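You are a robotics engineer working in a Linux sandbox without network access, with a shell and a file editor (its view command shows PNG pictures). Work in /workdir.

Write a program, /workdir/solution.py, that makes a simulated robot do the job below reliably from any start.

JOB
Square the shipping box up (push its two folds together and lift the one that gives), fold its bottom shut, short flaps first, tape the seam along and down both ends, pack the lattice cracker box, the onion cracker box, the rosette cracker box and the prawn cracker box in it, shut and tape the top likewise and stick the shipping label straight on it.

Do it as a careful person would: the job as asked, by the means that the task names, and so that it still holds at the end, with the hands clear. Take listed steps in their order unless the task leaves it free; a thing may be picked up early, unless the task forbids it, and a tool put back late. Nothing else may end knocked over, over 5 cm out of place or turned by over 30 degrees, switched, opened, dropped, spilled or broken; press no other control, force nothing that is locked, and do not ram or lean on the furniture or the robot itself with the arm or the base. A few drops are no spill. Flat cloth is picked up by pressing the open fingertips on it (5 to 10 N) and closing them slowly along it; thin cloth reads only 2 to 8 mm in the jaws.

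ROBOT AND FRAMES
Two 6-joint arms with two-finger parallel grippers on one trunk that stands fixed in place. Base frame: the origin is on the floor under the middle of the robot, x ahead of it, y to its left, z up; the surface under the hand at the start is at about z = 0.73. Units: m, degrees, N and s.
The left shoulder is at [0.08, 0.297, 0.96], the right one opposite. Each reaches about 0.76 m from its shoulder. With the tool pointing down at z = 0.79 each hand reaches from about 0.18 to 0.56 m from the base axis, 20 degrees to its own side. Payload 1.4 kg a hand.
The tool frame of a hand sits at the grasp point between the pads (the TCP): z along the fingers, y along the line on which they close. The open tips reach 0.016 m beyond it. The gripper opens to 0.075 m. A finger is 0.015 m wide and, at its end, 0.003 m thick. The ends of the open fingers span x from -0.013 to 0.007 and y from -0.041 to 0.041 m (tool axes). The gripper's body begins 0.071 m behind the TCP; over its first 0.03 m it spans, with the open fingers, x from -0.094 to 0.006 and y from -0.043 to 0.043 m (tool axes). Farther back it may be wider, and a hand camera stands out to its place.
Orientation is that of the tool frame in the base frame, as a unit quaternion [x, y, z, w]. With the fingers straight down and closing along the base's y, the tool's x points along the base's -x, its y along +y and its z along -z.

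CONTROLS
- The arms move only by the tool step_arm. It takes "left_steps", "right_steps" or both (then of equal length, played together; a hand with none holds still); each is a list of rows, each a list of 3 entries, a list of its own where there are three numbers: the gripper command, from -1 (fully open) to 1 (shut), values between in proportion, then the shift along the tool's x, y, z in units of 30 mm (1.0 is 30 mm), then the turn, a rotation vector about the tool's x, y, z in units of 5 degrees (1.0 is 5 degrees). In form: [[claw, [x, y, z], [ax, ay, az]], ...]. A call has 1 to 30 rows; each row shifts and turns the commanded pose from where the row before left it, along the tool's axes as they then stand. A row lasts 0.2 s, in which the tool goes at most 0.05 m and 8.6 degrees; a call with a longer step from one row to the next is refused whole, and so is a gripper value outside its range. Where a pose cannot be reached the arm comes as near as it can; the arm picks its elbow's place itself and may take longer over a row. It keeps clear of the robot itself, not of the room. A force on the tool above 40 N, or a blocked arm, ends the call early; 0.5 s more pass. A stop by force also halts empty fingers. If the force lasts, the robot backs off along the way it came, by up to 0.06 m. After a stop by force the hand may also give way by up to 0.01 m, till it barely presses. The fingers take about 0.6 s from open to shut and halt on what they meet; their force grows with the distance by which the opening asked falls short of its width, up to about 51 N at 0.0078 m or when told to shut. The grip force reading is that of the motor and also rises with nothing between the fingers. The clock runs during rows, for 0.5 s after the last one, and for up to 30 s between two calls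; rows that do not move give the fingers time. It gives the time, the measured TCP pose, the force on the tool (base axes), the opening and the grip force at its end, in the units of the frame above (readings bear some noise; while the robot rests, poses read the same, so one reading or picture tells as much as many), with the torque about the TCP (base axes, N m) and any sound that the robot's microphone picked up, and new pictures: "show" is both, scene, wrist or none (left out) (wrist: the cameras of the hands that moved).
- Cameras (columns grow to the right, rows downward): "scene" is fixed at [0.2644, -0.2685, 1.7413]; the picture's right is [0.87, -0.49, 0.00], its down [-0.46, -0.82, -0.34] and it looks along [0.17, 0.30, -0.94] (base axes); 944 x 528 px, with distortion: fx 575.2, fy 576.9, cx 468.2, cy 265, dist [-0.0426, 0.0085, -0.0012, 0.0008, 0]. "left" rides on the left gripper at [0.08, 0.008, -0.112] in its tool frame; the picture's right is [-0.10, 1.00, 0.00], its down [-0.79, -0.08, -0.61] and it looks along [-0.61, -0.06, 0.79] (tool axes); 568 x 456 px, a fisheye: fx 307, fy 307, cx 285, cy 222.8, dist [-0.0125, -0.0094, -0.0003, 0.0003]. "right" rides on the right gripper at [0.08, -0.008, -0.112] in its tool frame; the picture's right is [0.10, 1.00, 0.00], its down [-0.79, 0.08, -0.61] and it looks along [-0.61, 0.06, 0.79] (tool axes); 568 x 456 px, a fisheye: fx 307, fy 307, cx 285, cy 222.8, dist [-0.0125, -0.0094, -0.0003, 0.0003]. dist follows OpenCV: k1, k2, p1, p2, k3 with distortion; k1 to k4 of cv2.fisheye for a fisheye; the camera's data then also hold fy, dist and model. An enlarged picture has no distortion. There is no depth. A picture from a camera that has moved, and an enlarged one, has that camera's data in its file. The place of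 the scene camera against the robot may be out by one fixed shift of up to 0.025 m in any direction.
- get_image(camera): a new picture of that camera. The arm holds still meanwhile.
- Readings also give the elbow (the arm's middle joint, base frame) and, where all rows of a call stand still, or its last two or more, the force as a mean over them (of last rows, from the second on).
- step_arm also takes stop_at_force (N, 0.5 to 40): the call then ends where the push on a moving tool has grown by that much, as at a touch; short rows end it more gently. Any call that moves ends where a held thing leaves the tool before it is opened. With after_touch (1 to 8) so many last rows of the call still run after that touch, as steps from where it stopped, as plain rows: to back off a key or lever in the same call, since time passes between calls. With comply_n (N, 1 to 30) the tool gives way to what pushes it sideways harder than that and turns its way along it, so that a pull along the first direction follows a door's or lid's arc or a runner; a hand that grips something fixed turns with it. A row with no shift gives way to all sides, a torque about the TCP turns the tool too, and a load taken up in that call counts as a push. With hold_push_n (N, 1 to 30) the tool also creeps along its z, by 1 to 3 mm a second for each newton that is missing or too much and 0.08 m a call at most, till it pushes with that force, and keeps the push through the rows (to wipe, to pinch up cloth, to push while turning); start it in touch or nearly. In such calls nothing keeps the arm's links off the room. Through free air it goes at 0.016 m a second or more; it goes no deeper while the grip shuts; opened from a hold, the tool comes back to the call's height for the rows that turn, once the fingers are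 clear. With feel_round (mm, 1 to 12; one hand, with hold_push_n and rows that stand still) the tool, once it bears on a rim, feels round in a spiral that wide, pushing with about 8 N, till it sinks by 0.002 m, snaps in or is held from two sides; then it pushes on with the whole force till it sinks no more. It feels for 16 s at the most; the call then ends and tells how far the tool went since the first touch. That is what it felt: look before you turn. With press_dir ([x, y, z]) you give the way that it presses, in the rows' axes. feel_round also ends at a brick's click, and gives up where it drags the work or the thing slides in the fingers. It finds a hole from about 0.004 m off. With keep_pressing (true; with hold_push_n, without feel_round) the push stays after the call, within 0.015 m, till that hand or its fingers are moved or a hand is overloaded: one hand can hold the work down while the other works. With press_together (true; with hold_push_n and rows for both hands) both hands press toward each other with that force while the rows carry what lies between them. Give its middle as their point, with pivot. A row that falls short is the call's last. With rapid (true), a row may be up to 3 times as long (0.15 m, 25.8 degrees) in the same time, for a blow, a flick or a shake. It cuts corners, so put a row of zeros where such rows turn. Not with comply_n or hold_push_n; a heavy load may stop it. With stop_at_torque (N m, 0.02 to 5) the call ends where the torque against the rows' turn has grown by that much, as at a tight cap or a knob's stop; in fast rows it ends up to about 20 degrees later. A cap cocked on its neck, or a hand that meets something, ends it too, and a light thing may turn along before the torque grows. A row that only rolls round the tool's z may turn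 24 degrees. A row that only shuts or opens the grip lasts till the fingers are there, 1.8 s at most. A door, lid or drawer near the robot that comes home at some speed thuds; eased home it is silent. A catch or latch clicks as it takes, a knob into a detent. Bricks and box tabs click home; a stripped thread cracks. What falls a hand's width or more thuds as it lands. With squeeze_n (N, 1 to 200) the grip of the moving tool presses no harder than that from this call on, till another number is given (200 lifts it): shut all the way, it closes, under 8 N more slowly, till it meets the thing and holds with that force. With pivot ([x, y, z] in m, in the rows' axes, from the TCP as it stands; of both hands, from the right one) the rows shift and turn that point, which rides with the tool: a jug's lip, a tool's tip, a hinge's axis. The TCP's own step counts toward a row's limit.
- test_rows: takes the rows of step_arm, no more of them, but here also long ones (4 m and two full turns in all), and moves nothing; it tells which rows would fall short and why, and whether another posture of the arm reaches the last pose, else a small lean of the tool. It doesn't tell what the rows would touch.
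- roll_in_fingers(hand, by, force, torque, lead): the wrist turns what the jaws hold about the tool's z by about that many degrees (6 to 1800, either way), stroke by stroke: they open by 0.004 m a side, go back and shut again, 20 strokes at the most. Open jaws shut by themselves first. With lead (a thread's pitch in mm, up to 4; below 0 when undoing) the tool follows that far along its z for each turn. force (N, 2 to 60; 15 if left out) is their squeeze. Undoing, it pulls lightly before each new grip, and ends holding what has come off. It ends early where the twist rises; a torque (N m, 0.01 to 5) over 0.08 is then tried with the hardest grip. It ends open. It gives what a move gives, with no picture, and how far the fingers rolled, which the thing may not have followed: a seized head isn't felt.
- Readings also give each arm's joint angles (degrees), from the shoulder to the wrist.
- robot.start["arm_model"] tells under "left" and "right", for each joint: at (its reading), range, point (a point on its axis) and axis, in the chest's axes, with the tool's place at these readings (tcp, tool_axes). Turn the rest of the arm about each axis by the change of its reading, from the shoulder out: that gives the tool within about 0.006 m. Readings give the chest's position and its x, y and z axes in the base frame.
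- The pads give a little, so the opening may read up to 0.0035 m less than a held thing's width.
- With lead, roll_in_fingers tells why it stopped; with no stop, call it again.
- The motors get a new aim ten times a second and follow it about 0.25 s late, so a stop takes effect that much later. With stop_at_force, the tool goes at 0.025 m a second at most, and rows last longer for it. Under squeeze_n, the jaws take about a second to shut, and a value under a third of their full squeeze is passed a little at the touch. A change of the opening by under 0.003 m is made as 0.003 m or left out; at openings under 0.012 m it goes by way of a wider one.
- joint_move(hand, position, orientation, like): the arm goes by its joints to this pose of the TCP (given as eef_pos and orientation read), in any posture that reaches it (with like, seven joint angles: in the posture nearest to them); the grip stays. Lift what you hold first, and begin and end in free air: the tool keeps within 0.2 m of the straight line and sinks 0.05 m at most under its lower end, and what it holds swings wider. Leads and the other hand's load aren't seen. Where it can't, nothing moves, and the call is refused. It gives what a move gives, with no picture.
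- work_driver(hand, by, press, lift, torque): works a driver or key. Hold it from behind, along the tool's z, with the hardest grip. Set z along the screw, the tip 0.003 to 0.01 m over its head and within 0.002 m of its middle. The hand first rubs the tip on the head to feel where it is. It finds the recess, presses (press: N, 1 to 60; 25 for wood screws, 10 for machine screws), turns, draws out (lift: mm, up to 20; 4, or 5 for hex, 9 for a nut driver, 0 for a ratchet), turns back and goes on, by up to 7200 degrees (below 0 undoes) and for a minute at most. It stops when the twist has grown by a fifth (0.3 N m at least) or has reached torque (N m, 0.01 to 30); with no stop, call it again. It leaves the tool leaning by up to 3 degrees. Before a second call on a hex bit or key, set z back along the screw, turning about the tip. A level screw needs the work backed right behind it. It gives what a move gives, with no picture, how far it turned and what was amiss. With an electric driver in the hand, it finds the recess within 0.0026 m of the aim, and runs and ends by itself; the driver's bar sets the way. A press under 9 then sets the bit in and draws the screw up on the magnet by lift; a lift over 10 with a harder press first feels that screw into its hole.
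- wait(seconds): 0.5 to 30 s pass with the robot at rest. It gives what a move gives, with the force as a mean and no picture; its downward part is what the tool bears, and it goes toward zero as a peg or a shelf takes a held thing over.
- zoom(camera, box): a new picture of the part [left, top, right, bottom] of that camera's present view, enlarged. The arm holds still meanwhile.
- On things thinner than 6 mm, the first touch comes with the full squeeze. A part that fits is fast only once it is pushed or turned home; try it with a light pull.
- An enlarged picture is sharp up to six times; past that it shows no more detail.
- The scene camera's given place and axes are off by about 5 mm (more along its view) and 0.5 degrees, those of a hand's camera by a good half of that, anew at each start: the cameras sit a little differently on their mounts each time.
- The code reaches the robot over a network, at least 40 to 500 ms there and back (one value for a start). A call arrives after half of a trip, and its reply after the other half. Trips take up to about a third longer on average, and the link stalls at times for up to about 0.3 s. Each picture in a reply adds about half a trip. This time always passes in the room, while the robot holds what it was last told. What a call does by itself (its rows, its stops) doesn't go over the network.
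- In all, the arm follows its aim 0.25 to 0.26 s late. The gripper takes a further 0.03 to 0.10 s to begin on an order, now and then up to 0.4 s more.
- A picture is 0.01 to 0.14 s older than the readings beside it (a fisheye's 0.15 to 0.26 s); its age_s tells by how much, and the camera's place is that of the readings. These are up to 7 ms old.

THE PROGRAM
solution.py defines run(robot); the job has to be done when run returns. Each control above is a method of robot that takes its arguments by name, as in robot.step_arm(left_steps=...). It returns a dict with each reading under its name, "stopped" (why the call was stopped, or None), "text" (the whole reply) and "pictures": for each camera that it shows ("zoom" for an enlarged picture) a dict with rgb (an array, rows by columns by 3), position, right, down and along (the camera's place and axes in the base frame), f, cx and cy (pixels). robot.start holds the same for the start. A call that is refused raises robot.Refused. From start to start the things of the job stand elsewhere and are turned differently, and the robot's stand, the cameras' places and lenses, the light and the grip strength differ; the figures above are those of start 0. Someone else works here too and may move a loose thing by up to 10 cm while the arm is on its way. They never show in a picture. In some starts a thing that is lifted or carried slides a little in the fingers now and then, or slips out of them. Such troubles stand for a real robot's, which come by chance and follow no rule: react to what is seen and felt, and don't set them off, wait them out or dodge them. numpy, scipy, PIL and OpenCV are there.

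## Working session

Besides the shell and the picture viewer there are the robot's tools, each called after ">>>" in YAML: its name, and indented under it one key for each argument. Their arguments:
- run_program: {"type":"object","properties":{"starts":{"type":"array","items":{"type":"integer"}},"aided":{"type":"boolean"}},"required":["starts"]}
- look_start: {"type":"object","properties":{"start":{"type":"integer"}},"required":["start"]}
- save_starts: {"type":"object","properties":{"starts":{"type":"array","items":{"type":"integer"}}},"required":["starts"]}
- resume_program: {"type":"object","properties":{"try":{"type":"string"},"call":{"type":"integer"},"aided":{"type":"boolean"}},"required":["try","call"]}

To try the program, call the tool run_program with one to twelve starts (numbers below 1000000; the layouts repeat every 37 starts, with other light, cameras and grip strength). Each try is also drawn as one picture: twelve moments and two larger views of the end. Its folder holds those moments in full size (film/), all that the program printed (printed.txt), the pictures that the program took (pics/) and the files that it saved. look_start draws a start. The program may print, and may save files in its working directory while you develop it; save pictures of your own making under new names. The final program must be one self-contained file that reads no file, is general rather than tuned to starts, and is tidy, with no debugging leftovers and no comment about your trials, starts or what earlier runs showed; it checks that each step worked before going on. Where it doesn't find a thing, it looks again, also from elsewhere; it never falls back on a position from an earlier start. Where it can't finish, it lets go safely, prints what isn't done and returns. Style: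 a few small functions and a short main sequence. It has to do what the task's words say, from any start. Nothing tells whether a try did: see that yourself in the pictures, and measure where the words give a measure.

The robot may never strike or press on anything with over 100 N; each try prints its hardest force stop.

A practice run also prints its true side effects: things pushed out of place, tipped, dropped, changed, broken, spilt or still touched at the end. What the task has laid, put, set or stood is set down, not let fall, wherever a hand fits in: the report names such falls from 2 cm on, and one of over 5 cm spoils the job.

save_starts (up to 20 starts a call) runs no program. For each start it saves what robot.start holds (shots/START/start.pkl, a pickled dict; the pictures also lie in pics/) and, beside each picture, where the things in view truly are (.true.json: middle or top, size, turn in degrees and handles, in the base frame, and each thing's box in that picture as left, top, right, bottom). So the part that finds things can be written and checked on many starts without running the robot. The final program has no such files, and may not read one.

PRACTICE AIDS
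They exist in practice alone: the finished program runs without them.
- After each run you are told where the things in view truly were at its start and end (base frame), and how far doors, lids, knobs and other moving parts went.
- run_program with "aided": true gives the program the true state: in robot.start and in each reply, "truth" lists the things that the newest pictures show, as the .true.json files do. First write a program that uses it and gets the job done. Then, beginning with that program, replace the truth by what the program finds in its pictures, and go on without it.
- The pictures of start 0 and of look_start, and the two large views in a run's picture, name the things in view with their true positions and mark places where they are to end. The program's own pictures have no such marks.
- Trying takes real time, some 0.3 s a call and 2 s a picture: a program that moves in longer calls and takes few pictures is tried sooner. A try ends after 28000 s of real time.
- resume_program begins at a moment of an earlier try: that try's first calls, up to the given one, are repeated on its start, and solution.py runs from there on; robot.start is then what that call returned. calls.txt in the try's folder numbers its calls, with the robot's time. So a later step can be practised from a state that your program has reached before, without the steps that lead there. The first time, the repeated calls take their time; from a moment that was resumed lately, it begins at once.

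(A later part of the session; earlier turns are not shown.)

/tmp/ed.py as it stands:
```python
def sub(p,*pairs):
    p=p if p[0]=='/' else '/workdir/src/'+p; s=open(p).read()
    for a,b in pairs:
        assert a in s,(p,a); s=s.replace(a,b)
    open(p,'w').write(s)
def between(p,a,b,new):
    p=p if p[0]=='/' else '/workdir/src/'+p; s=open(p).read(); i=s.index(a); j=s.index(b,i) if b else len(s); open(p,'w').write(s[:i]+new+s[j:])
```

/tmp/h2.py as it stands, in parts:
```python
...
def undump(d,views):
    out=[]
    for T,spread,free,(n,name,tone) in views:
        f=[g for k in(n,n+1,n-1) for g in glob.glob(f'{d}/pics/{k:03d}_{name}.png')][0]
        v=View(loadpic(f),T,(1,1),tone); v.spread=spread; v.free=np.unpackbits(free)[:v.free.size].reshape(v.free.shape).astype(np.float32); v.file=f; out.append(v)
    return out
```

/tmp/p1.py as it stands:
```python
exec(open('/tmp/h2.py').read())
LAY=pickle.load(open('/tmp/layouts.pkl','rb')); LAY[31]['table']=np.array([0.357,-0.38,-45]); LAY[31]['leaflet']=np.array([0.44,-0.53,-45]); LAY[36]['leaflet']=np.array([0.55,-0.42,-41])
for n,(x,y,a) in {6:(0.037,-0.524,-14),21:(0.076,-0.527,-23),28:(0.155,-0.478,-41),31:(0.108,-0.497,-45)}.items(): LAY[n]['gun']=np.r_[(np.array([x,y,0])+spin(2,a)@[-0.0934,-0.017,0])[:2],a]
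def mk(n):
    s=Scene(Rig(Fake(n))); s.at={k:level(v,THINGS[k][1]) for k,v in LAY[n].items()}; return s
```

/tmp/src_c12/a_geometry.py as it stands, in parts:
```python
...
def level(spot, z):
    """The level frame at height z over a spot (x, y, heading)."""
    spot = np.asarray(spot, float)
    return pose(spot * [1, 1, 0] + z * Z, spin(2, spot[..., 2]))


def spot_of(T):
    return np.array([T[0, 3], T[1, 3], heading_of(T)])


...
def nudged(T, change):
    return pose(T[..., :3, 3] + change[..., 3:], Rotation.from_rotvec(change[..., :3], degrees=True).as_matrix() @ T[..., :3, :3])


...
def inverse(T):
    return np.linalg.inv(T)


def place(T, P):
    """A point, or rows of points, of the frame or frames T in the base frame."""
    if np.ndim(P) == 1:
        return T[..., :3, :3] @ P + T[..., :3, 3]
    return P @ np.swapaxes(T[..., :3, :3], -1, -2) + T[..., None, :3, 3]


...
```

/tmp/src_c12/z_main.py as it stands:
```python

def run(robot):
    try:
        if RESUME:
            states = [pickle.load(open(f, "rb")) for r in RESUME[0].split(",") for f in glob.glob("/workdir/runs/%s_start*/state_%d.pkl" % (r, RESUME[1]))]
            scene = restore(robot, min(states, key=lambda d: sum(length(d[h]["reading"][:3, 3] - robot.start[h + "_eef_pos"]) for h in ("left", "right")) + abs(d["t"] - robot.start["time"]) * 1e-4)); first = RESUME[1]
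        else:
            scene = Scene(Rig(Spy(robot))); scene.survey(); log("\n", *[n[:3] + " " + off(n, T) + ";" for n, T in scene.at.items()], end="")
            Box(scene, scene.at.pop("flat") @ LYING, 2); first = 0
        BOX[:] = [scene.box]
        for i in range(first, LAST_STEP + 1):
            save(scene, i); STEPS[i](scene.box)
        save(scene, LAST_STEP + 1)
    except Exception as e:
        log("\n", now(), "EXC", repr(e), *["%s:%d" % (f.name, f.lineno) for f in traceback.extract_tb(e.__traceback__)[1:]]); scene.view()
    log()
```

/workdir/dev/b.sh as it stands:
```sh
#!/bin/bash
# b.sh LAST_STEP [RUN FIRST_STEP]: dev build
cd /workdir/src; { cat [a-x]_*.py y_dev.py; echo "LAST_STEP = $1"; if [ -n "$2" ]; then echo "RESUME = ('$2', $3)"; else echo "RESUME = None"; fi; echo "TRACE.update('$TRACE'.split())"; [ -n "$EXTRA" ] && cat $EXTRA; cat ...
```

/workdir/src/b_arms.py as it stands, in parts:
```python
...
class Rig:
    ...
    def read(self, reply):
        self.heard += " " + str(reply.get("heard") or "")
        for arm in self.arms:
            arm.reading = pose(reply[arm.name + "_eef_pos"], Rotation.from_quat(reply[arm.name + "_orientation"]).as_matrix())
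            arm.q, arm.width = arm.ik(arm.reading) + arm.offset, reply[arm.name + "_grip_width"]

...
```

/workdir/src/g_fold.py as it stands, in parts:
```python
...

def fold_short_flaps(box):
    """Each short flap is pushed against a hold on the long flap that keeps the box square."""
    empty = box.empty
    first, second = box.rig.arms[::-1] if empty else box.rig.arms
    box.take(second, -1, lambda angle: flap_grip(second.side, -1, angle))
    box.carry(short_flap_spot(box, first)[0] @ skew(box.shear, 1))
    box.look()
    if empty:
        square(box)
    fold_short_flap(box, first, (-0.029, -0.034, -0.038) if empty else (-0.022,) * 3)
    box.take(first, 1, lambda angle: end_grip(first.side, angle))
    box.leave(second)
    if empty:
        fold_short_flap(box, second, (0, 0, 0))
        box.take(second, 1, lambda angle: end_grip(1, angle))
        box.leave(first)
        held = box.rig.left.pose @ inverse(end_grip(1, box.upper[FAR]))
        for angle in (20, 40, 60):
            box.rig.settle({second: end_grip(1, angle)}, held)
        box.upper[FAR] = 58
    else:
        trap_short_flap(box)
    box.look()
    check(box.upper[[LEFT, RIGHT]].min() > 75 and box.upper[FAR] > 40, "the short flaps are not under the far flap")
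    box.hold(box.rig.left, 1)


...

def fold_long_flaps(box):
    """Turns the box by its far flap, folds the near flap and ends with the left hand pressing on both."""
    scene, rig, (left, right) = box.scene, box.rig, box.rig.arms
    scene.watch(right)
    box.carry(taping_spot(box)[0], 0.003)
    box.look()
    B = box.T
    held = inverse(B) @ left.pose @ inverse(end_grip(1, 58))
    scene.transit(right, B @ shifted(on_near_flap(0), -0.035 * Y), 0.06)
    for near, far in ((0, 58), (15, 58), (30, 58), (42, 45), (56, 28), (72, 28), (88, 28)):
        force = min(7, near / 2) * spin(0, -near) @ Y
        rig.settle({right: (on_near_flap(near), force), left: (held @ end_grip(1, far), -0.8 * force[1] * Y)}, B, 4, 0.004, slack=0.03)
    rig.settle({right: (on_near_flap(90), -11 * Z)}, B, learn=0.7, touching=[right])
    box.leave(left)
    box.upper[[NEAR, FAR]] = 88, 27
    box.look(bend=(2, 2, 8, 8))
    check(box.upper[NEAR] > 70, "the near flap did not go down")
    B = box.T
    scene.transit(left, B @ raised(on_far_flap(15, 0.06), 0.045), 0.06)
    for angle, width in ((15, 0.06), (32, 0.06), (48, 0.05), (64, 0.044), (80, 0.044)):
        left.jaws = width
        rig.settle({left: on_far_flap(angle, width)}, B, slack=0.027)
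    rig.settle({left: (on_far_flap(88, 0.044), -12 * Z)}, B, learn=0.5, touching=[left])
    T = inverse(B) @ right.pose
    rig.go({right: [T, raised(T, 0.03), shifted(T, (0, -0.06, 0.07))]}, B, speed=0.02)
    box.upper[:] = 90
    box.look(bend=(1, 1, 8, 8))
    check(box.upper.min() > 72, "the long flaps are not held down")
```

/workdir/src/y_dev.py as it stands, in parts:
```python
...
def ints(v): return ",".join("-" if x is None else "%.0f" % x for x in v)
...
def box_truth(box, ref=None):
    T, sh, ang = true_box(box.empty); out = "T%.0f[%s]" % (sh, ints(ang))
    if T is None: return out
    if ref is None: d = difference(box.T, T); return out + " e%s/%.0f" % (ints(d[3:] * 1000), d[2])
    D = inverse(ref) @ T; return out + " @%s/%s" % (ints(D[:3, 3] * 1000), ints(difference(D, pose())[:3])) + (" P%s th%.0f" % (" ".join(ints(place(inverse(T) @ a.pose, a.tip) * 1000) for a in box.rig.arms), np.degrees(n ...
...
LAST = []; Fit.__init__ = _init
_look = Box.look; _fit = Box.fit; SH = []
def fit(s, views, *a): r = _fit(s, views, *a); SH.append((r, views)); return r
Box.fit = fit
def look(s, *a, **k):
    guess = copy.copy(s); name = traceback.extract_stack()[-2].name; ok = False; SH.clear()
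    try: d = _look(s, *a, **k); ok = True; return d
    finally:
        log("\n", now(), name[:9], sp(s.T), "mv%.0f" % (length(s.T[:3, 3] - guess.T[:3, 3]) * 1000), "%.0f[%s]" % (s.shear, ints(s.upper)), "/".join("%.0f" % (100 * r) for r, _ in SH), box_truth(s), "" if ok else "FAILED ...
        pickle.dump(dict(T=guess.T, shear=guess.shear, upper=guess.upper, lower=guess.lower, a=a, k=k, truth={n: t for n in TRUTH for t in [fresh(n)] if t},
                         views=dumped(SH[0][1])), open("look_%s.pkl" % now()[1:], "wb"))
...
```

```bash
cd /tmp
python3 - <<'E'
exec(open('/tmp/p1.py').read())
for n in (0,4,7,11,13,19,20,24):
    LAY[n]['gun']=spot_of(level(LAY[n]['table'],0)@level((-0.23,-0.35,12) if n in(0,13,20) else (-0.17,-0.37,20),0))
LAY[12]['flat'][2]=-87; LAY[6]['gun']=spot_of(level(LAY[6]['table'],0)@level((-0.2,-0.39,31),0))
pickle.dump(LAY,open('/tmp/layouts.pkl','wb'))
E
(timeout 550 python3 dry.py $(seq 0 18) > o1 2>&1 & timeout 550 python3 dry.py $(seq 19 36) > o2 2>&1; wait); cat o1 o2 | sed 's/fold_short_flaps/fsf/g; s/fold_long_flaps/flf/g; s/TROUBLE/T/' | cut -c1-330
```

```text
0 ok 18s slid(0.42,-0.12,-120)=8 stan(0.40,-0.08,-70)=14 shor(0.44,-0.08,-92)=14 tapi(0.44,-0.12,-40)=16 slid(0.49,-0.10,-20)=12 pack(0.43,-0.05,-80)=16 shor(0.45,-0.12,-85)=16 tapi(0.45,-0.16,-46)=15
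    fsf>square:1349 rJ6 -2; fsf>take:1165 rJ4 -1; fsf>leave:1181 rJ4 -1; stick_label>take_label:1801 lJ4 -3; stick_label>take_label:1805 lJ4 -3; stick_label:1828 lJ4 1
1 ok 17s slid(0.45,-0.11,-57)=-2 stan(0.42,-0.06,-70)=16 shor(0.44,-0.08,-92)=14 tapi(0.42,-0.12,-46)=17 slid(0.48,-0.11,-20)=12 pack(0.42,-0.06,-80)=16 shor(0.42,-0.17,-92)=15 tapi(0.44,-0.17,-52)=15
    fsf>square:1349 rJ6 -2; fsf>take:1165 rJ4 -1; fsf>leave:1181 rJ4 -1; stick_label:1828 lJ4 0
2 ok 13s slid(0.49,-0.16,-90)=5 stan(0.42,-0.08,-70)=13 shor(0.40,-0.08,-92)=14 tapi(0.46,-0.12,-40)=15 slid(0.49,-0.10,-20)=13 pack(0.40,-0.08,-87)=15 shor(0.45,-0.08,-85)=19 tapi(0.48,-0.12,-40)=14
    fsf>carry:1197 arms 1; fsf>carry:1199 arms 0; fsf>square:1349 rJ6 -6; pack>pick:1733 lx -0; stick_label:1828 lJ4 -0
3 ok 13s slid(0.50,-0.12,-75)=7 stan(0.42,-0.06,-70)=15 shor(0.44,-0.08,-92)=14 tapi(0.46,-0.12,-40)=15 slid(0.49,-0.10,-20)=15 pack(0.43,-0.05,-80)=15 shor(0.45,-0.08,-85)=19 tapi(0.48,-0.14,-46)=14
    fsf>carry:1197 arms -2; fsf>carry:1199 arms -2; fsf>square:1349 rJ6 -2; fsf>take:1165 rJ4 -1; fsf>leave:1181 rJ4 -1; stick_label:1828 lJ4 -0
4 ok 13s slid(0.49,-0.12,-75)=5 stan(0.42,-0.06,-70)=14 shor(0.44,-0.08,-92)=14 tapi(0.46,-0.12,-40)=15 slid(0.49,-0.10,-20)=14 pack(0.43,-0.02,-80)=15 shor(0.45,-0.08,-85)=19 tapi(0.49,-0.12,-40)=14
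    fsf>square:1349 rJ6 -2; fsf>take:1165 rJ4 -1; fsf>leave:1181 rJ4 -1; stick_label>take_label:1801 lT -3; stick_label:1828 lJ4 1
5 ok 10s slid(0.49,-0.18,-93)=6 stan(0.54,-0.02,-10)=14 shor(0.44,-0.08,-92)=13 tapi(0.50,-0.10,-46)=13 slid(0.52,-0.17,-30)=13 pack(0.44,-0.06,-87)=7 shor(0.45,-0.08,-85)=16 tapi(0.50,-0.12,-40)=14
    fsf>carry:1197 arms 1; fsf>carry:1199 arms 0; fsf>square:1349 rJ6 -2; fsf>take:1165 rJ4 -1; fsf>leave:1181 rJ4 -1; tape_seam>tape:1600 lJ3 -6; tape_seam>tape:1622 lJ3 -3; turn_over>hang_on_end:1664 lJ4 -8; turn_over>hang_on_end:1668 lJ4 -6; turn_over>hang_on_end:1669 lJ4 -4; turn_over>hang_on_end:1671 lJ4 -5
6 ok 16s slid(0.27,-0.27,-146)=-0 stan(0.36,-0.15,-60)=17 shor(0.27,-0.14,-106)=7 tapi(0.34,-0.17,-64)=14 slid(0.46,-0.26,-30)=10 pack(0.30,-0.16,-87)=16 shor(0.38,-0.06,-92)=14 tapi(0.39,-0.15,-64)=6
    stand_up:1327 lT -1; stand_up:1327 lx -1; fsf>carry:1197 arms -15; fsf>carry:1199 arms -14; fsf>square:1349 rJ6 -34; fsf>square:1351 rJ6 -12; fsf>square:1353 rJ6 -12; fsf>square:1354 rJ6 -21; <genexpr>>bend_short_flap:1393 rJ4 0; fsf>take:1165 rJ4 1; fsf>leave:1181 rJ4 1; flf>carry:1197 lJ4 -0; tape_seam>tape:1607 arms -5; t
7 ok 18s slid(0.40,-0.11,-122)=2 stan(0.42,-0.06,-70)=16 shor(0.44,-0.08,-92)=14 tapi(0.45,-0.12,-40)=16 slid(0.49,-0.10,-20)=13 pack(0.44,-0.02,-80)=17 shor(0.45,-0.12,-85)=16 tapi(0.48,-0.14,-46)=14
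    fsf>square:1349 rJ6 -2; fsf>take:1165 rJ4 -1; fsf>leave:1181 rJ4 -1; stick_label>take_label:1801 lJ4 -6; stick_label>take_label:1805 lJ4 -6; stick_label:1828 lJ4 -0
8 ok 14s slid(0.50,-0.20,-69)=12 stan(0.42,-0.06,-70)=14 shor(0.43,-0.09,-99)=14 tapi(0.46,-0.12,-40)=15 slid(0.49,-0.10,-20)=13 pack(0.39,-0.10,-87)=12 shor(0.45,-0.08,-85)=19 tapi(0.48,-0.12,-40)=14
    fsf>carry:1197 arms -8; fsf>carry:1199 arms -6; fsf>square:1349 rJ6 1; fsf>take:1165 lJ3 1; move_gun>take_gun:1525 rJ3 -9; move_gun>take_gun:1529 rJ3 -2; move_gun>take_gun:1530 rJ3 -10; move_gun>take_gun:1535 rJ3 -12; move_gun>put_gun:1543 rJ3 -12; move_gun>put_gun:1544 rJ3 -11; move_gun>put_gun:1545 rJ3 -10; move_gun>put_gu
9 ok 16s slid(0.42,-0.17,-114)=2 stan(0.43,-0.11,-50)=14 shor(0.39,-0.09,-92)=13 tapi(0.46,-0.11,-40)=14 slid(0.48,-0.12,-20)=12 pack(0.42,-0.06,-73)=14 shor(0.45,-0.08,-85)=19 tapi(0.48,-0.10,-40)=10
    fsf>carry:1197 arms 2; fsf>carry:1199 arms 2; fsf>square:1349 rJ6 -10; fsf>take:1165 rJ4 1; fsf>leave:1181 rJ4 1; pack>pick:1727 lJ3 -30; pack>pick:1732 lJ3 -30; pack>pick:1733 lJ3 -29; pack>pick:1740 lJ3 -30; stick_label>take_label:1801 lT 0; stick_label:1828 lJ4 -5
10 ok 14s slid(0.38,-0.20,-120)=-4 stan(0.38,-0.14,-60)=16 shor(0.40,-0.10,-99)=14 tapi(0.38,-0.12,-52)=15 slid(0.48,-0.08,-20)=12 pack(0.40,-0.09,-73)=15 shor(0.42,-0.09,-85)=14 tapi(0.40,-0.22,-58)=9
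    stand_up:1331 lx 1; fsf>square:1349 rJ6 -6; stick_label>take_label:1801 lT 1
11 ok 16s slid(0.45,-0.20,-117)=8 stan(0.40,-0.09,-70)=15 shor(0.43,-0.08,-99)=14 tapi(0.45,-0.12,-40)=14 slid(0.49,-0.10,-20)=13 pack(0.37,-0.05,-73)=15 shor(0.45,-0.08,-85)=18 tapi(0.46,-0.15,-46)=15
    fsf>carry:1197 arms 1; fsf>carry:1199 arms 1; fsf>take:1165 lJ3 1; stick_label:1828 lJ4 0
12 ok 16s slid(0.48,-0.02,-69)=-2 stan(0.43,-0.08,-60)=16 shor(0.46,-0.06,-92)=14 tapi(0.46,-0.12,-40)=15 slid(0.49,-0.10,-20)=15 pack(0.40,-0.08,-80)=15 shor(0.45,-0.08,-85)=19 tapi(0.48,-0.14,-46)=14
    fsf>carry:1197 arms -1; fsf>carry:1199 arms -1; fsf>take:1165 rJ4 -3; fsf>leave:1181 rJ4 -3; stick_label:1828 lJ4 -0
13 ok 13s slid(0.49,-0.15,-78)=5 stan(0.48,-0.06,-40)=15 shor(0.43,-0.11,-99)=14 tapi(0.46,-0.12,-40)=15 slid(0.49,-0.10,-20)=12 pack(0.40,-0.09,-80)=13 shor(0.45,-0.08,-85)=19 tapi(0.48,-0.12,-40)=14
    fsf>carry:1197 arms -6; fsf>carry:1199 arms -7; fsf>square:1349 rJ6 -5; fsf>take:1165 lJ3 1; stick_label:1828 lJ4 -0
14 ok 13s slid(0.50,-0.11,-75)=10 stan(0.42,-0.06,-70)=14 shor(0.44,-0.08,-92)=14 tapi(0.46,-0.12,-40)=15 slid(0.49,-0.10,-20)=15 pack(0.44,-0.04,-80)=14 shor(0.45,-0.08,-85)=19 tapi(0.49,-0.12,-40)=14
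    fsf>square:1349 rJ6 -2; fsf>take:1165 rJ4 -1; fsf>leave:1181 rJ4 -1; stick_label:1828 lJ4 1
15 ok 13s slid(0.48,-0.05,-112)=3 stan(0.42,-0.06,-70)=15 shor(0.44,-0.08,-92)=14 tapi(0.46,-0.12,-40)=15 slid(0.49,-0.10,-20)=14 pack(0.44,-0.02,-80)=20 shor(0.45,-0.08,-85)=19 tapi(0.49,-0.12,-40)=14
    fsf>square:1349 rJ6 -2; fsf>take:1165 rJ4 -1; fsf>leave:1181 rJ4 -1; stick_label:1828 lJ4 1
16 ok 14s slid(0.48,-0.14,-82)=-1 stan(0.43,-0.05,-70)=14 shor(0.43,-0.06,-92)=14 tapi(0.42,-0.14,-52)=16 slid(0.44,-0.09,-10)=8 pack(0.44,-0.03,-80)=16 shor(0.42,-0.10,-85)=14 tapi(0.42,-0.20,-52)=10
    stand_up:1331 lx 2; fsf>square:1349 rJ6 -1; stick_label:1828 lJ4 2
17 ok 13s slid(0.48,-0.16,-84)=2 stan(0.44,-0.09,-60)=11 shor(0.43,-0.12,-99)=14 tapi(0.46,-0.12,-40)=15 slid(0.48,-0.12,-20)=12 pack(0.40,-0.10,-80)=10 shor(0.45,-0.08,-85)=19 tapi(0.48,-0.12,-40)=14
    fsf>carry:1197 arms -11; fsf>carry:1199 arms -11; fsf>square:1349 rJ6 -7; fsf>take:1165 lJ3 0; stick_label:1828 lJ4 -0
18 ok 16s slid(0.45,-0.26,-105)=3 stan(0.43,-0.11,-50)=14 shor(0.39,-0.12,-99)=14 tapi(0.44,-0.10,-40)=16 slid(0.48,-0.11,-20)=12 pack(0.40,-0.08,-73)=14 shor(0.45,-0.08,-85)=19 tapi(0.46,-0.09,-34)=9
    fsf>carry:1197 arms 0; fsf>carry:1199 arms 0; fsf>square:1349 rJ6 -12; flf>carry:1197 lJ4 2; move_gun>take_gun:1525 rT -10; move_gun>take_gun:1525 rx -10; move_gun>take_gun:1529 rJ3 -8; move_gun>take_gun:1529 rx -5; move_gun>take_gun:1530 rJ3 -14; move_gun>take_gun:1530 rx -9; move_gun>take_gun:1535 rJ3 -2; move_gun>take_gun
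19 ok 17s slid(0.42,-0.20,-117)=7 stan(0.40,-0.11,-60)=16 shor(0.43,-0.10,-99)=14 tapi(0.44,-0.14,-46)=14 slid(0.48,-0.11,-20)=12 pack(0.40,-0.09,-80)=14 shor(0.46,-0.12,-85)=14 tapi(0.45,-0.16,-46)=14
    fsf>carry:1197 arms 0; fsf>square:1349 rJ6 -2; fsf>take:1165 lJ3 1; stick_label:1828 lJ4 1
20 ok 16s slid(0.49,-0.14,-84)=7 stan(0.40,-0.08,-70)=17 shor(0.44,-0.08,-92)=14 tapi(0.46,-0.12,-40)=15 slid(0.49,-0.10,-20)=13 pack(0.43,-0.03,-80)=15 shor(0.43,-0.08,-85)=14 tapi(0.46,-0.16,-46)=15
    fsf>square:1349 rJ6 -2; fsf>take:1165 rJ4 -1; fsf>leave:1181 rJ4 -1
21 ok 15s slid(0.38,-0.22,-122)=-0 stan(0.39,-0.15,-50)=15 shor(0.33,-0.14,-106)=14 tapi(0.34,-0.12,-52)=16 slid(0.46,-0.24,-30)=10 pack(0.33,-0.15,-80)=13 shor(0.45,-0.08,-85)=19 tapi(0.46,-0.08,-28)=7
    fsf>carry:1197 arms -15; fsf>carry:1199 arms -15; fsf>square:1349 rJ6 -23; fsf>square:1354 rJ6 -6; flf>carry:1197 lJ4 1; hang_on_end>slide:1237 arms -2; hang_on_end>slide:1240 arms -6; hang_on_end>slide:1241 arms -6; stick_label:1828 lJ4 -2; stick_label:1828 lx 1
22 ok 18s slid(0.46,-0.21,-104)=3 stan(0.43,-0.11,-50)=14 shor(0.43,-0.09,-99)=14 tapi(0.46,-0.12,-40)=15 slid(0.48,-0.09,-20)=12 pack(0.39,-0.10,-73)=15 shor(0.45,-0.08,-85)=19 tapi(0.46,-0.12,-40)=12
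    fsf>carry:1197 arms -11; fsf>carry:1199 arms -12; fsf>square:1349 rJ6 1; fsf>take:1165 lJ3 1; move_gun>take_gun:1525 rT -11; move_gun>take_gun:1525 rJ6 -14; move_gun>take_gun:1525 rx -11; move_gun>take_gun:1529 rJ3 -7; move_gun>take_gun:1529 rx -16; move_gun>take_gun:1530 rJ3 -14; move_gun>take_gun:1530 rx -16; move_gun>take
23 ok 15s slid(0.40,-0.12,-122)=-2 stan(0.39,-0.15,-50)=15 shor(0.32,-0.15,-106)=12 tapi(0.38,-0.17,-46)=15 slid(0.48,-0.23,-30)=11 pack(0.33,-0.15,-87)=12 shor(0.44,-0.06,-85)=14 tapi(0.43,-0.15,-58)=10
    fsf>carry:1197 arms -12; fsf>carry:1199 arms -12; fsf>square:1349 rJ6 -26; fsf>square:1351 rJ6 -2; fsf>square:1353 rJ6 -2; fsf>square:1354 rJ6 -12; tape_seam>tape:1607 arms 0; tape_seam>tape:1600 lJ3 -1; tape_seam>tape:1622 lJ3 -3; stick_label>take_label:1801 lT 1; stick_label:1828 lJ4 -5
24 ok 15s slid(0.45,-0.15,-105)=5 stan(0.42,-0.06,-70)=16 shor(0.44,-0.08,-92)=14 tapi(0.45,-0.12,-40)=15 slid(0.49,-0.10,-20)=13 pack(0.43,-0.03,-80)=14 shor(0.42,-0.10,-85)=14 tapi(0.46,-0.15,-46)=15
    fsf>square:1349 rJ6 -2; fsf>take:1165 rJ4 -1; fsf>leave:1181 rJ4 -1; pack>pick:1733 lx 1; stick_label:1828 lJ4 0
25 ok 10s slid(0.51,-0.14,-96)=13 stan(0.46,0.02,-70)=13 shor(0.45,-0.06,-92)=14 tapi(0.50,-0.10,-46)=13 slid(0.51,-0.08,-20)=12 pack(0.46,-0.00,-80)=15 shor(0.45,-0.08,-85)=16 tapi(0.50,-0.12,-46)=16
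    fsf>square:1349 rJ6 2; tape_seam>tape:1600 lJ3 -6; tape_seam>tape:1622 lJ3 -3; stick_label:1828 lJ4 1
26 ok 16s slid(0.44,-0.18,-110)=4 stan(0.43,-0.08,-60)=16 shor(0.44,-0.08,-92)=14 tapi(0.46,-0.12,-40)=15 slid(0.49,-0.10,-20)=13 pack(0.40,-0.08,-87)=14 shor(0.43,-0.08,-85)=14 tapi(0.46,-0.16,-46)=15
    fsf>square:1349 rJ6 -2; fsf>take:1165 rJ4 -1; fsf>leave:1181 rJ4 -1
27 ok 16s slid(0.48,-0.14,-94)=6 stan(0.42,-0.06,-70)=14 shor(0.44,-0.08,-92)=14 tapi(0.46,-0.12,-40)=15 slid(0.49,-0.10,-20)=13 pack(0.43,-0.03,-80)=15 shor(0.44,-0.08,-85)=14 tapi(0.46,-0.14,-40)=13
    fsf>square:1349 rJ6 -2; fsf>take:1165 rJ4 -1; fsf>leave:1181 rJ4 -1; pack>pick:1740 lx 1; stick_label:1828 lJ4 0
28 ok 14s slid(0.43,-0.27,-116)=6 stan(0.40,-0.15,-20)=15 shor(0.38,-0.16,-106)=13 tapi(0.43,-0.16,-40)=16 slid(0.49,-0.16,-30)=13 pack(0.42,-0.11,-73)=2 shor(0.46,-0.10,-85)=18 tapi(0.49,-0.12,-46)=14
    fsf>carry:1197 arms -4; fsf>carry:1199 arms -4; fsf>square:1349 rJ6 -17; fsf>square:1354 rJ6 -2; fsf>take:1165 lJ3 -9; move_gun>take_gun:1525 rT -2; move_gun>take_gun:1525 rx -2; move_gun>take_gun:1529 rJ3 -2; move_gun>take_gun:1530 rJ3 -6; move_gun>take_gun:1535 rJ3 2; move_gun>put_gun:1545 rJ3 -6; move_gun>put_gun:1547 rJ3
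29 ok 10s slid(0.49,-0.20,-88)=10 stan(0.50,-0.02,-50)=11 shor(0.45,-0.06,-92)=14 tapi(0.49,-0.11,-46)=13 slid(0.51,-0.08,-20)=12 pack(0.45,-0.04,-80)=10 shor(0.45,-0.08,-85)=18 tapi(0.50,-0.12,-40)=14
    fsf>square:1349 rJ6 2
30 ok 12s slid(0.50,-0.11,-75)=10 stan(0.42,-0.06,-70)=15 shor(0.44,-0.08,-92)=14 tapi(0.46,-0.12,-40)=15 slid(0.49,-0.10,-20)=15 pack(0.44,-0.03,-80)=14 shor(0.45,-0.08,-85)=19 tapi(0.49,-0.12,-40)=14
    fsf>square:1349 rJ6 -2; fsf>take:1165 rJ4 -1; fsf>leave:1181 rJ4 -1; pack>pick:1727 lJ3 -12; pack>pick:1732 lJ3 -11; pack>pick:1733 lJ3 -9; pack>pick:1733 lx -11; pack>pick:1740 lJ3 -13; stick_label:1828 lJ4 1
31 ok 18s slid(0.34,-0.24,-128)=-5 stan(0.37,-0.15,-60)=16 shor(0.36,-0.16,-106)=8 tapi(0.36,-0.16,-40)=16 slid(0.48,-0.24,-30)=10 pack(0.30,-0.12,-73)=13 shor(0.38,-0.10,-92)=15 tapi(0.39,-0.16,-64)=8
    stand_up:1327 lT 0; stand_up:1327 lx 0; stand_up:1331 lx -2; fsf>carry:1197 arms -10; fsf>carry:1199 arms -10; fsf>square:1349 rJ6 -21; fsf>square:1354 rJ6 -7; move_gun>take_gun:1525 rJ6 2; move_gun>take_gun:1529 rJ6 2; move_gun>take_gun:1530 rJ6 2; move_gun>take_gun:1535 rJ6 2; move_gun>put_gun:1543 rJ6 2; move_gun>put_gun:
32 ok 14s slid(0.44,-0.12,-114)=4 stan(0.40,-0.09,-70)=15 shor(0.44,-0.08,-92)=14 tapi(0.46,-0.12,-40)=15 slid(0.49,-0.10,-20)=13 pack(0.44,-0.04,-80)=15 shor(0.43,-0.09,-85)=14 tapi(0.49,-0.12,-40)=14
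    fsf>square:1349 rJ6 -2; fsf>take:1165 rJ4 -1; fsf>leave:1181 rJ4 -1; stick_label:1828 lJ4 1
33 ok 13s slid(0.50,-0.11,-118)=5 stan(0.42,-0.06,-70)=14 shor(0.44,-0.08,-92)=14 tapi(0.46,-0.12,-40)=15 slid(0.49,-0.10,-20)=15 pack(0.44,-0.03,-80)=16 shor(0.45,-0.08,-85)=19 tapi(0.49,-0.12,-40)=14
    fsf>square:1349 rJ6 -2; fsf>take:1165 rJ4 -1; fsf>leave:1181 rJ4 -1; pack>pick:1727 lT 1; stick_label:1828 lJ4 1
34 ok 12s slid(0.39,-0.22,-128)=5 stan(0.43,-0.12,-20)=15 shor(0.38,-0.16,-106)=13 tapi(0.44,-0.12,-40)=15 slid(0.48,-0.15,-30)=12 pack(0.42,-0.11,-66)=3 shor(0.46,-0.10,-85)=17 tapi(0.51,-0.05,-46)=9
    fsf>carry:1197 arms 0; fsf>carry:1199 arms 0; fsf>square:1349 rJ6 -17; fsf>square:1354 rJ6 -2; fsf>take:1165 rJ4 1; fsf>take:1165 lJ3 -9; tape_seam>tape:1607 arms -1; turn_over>leave:1181 rJ4 1; pack>pick:1727 lT 1; pack>pick:1727 lJ3 -21; pack>pick:1732 lJ3 -20; pack>pick:1733 lJ3 -20; pack>pick:1740 lJ3 -21; tape_seam>tape
35 ok 16s slid(0.44,-0.18,-110)=4 stan(0.40,-0.08,-70)=16 shor(0.42,-0.08,-92)=14 tapi(0.46,-0.12,-40)=15 slid(0.49,-0.10,-20)=15 pack(0.42,-0.06,-80)=16 shor(0.45,-0.08,-85)=19 tapi(0.48,-0.12,-40)=14
    fsf>carry:1197 arms 1; fsf>carry:1199 arms 1; fsf>square:1349 rJ6 -5; pack>pick:1727 lT 0; pack>pick:1727 lx 0; pack>pick:1732 lx -3; pack>pick:1733 lx -4; stick_label>take_label:1801 lT 0; stick_label:1828 lJ4 -0
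36 ok 17s slid(0.37,-0.15,-128)=1 stan(0.37,-0.11,-70)=17 shor(0.31,-0.14,-106)=14 tapi(0.37,-0.12,-40)=14 slid(0.49,-0.12,-20)=11 pack(0.33,-0.10,-80)=15 shor(0.45,-0.08,-85)=19 tapi(0.39,-0.16,-64)=8
    stand_up:1327 lT -13; stand_up:1327 lx -13; stand_up:1331 lx -14; stand_up:1333 lx -5; fsf>carry:1197 arms -7; fsf>carry:1199 arms -7; fsf>square:1349 rJ6 -27; fsf>square:1351 rJ6 -2; fsf>square:1353 rJ6 -2; fsf>square:1354 rJ6 -12; tape_seam>tape:1607 arms -3; tape_seam>tape:1611 arms -0; tape_seam>tape:1614 arms -2; tape_s
```

```bash
cd /workdir; python3 - <<'E'
exec(open('/tmp/ed.py').read())
sub('y_dev.py',('''def fit(s, views, *a): r = _fit(s, views, *a); SH.append((r, views)); return r''',
'''def fit(s, views, *a): r = _fit(s, views, *a); SH.append((r, views, LAST[0])); return r
def tcp_shifts(rig, fit):
    out = ""
    for v, n in zip(fit.views, fit.nudges):
        for a in rig.arms:
            if v.tag[1] == a.name: p = place(inverse(a.mount), 0 * X); out += " %s%s" % (a.name[0], ints((place(nudged(v.T, n), p) - place(v.T, p)) * 1000))
    return out'''),
('''"/".join("%.0f" % (100 * r) for r, _ in SH), box_truth(s),''','''"/".join("%.0f" % (100 * r[0]) for r in SH), box_truth(s) + tcp_shifts(s.rig, max(SH, key=lambda r: r[0])[2]),'''))
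E
TRACE="prise push" dev/b.sh 11
```

```text
(no output)
```

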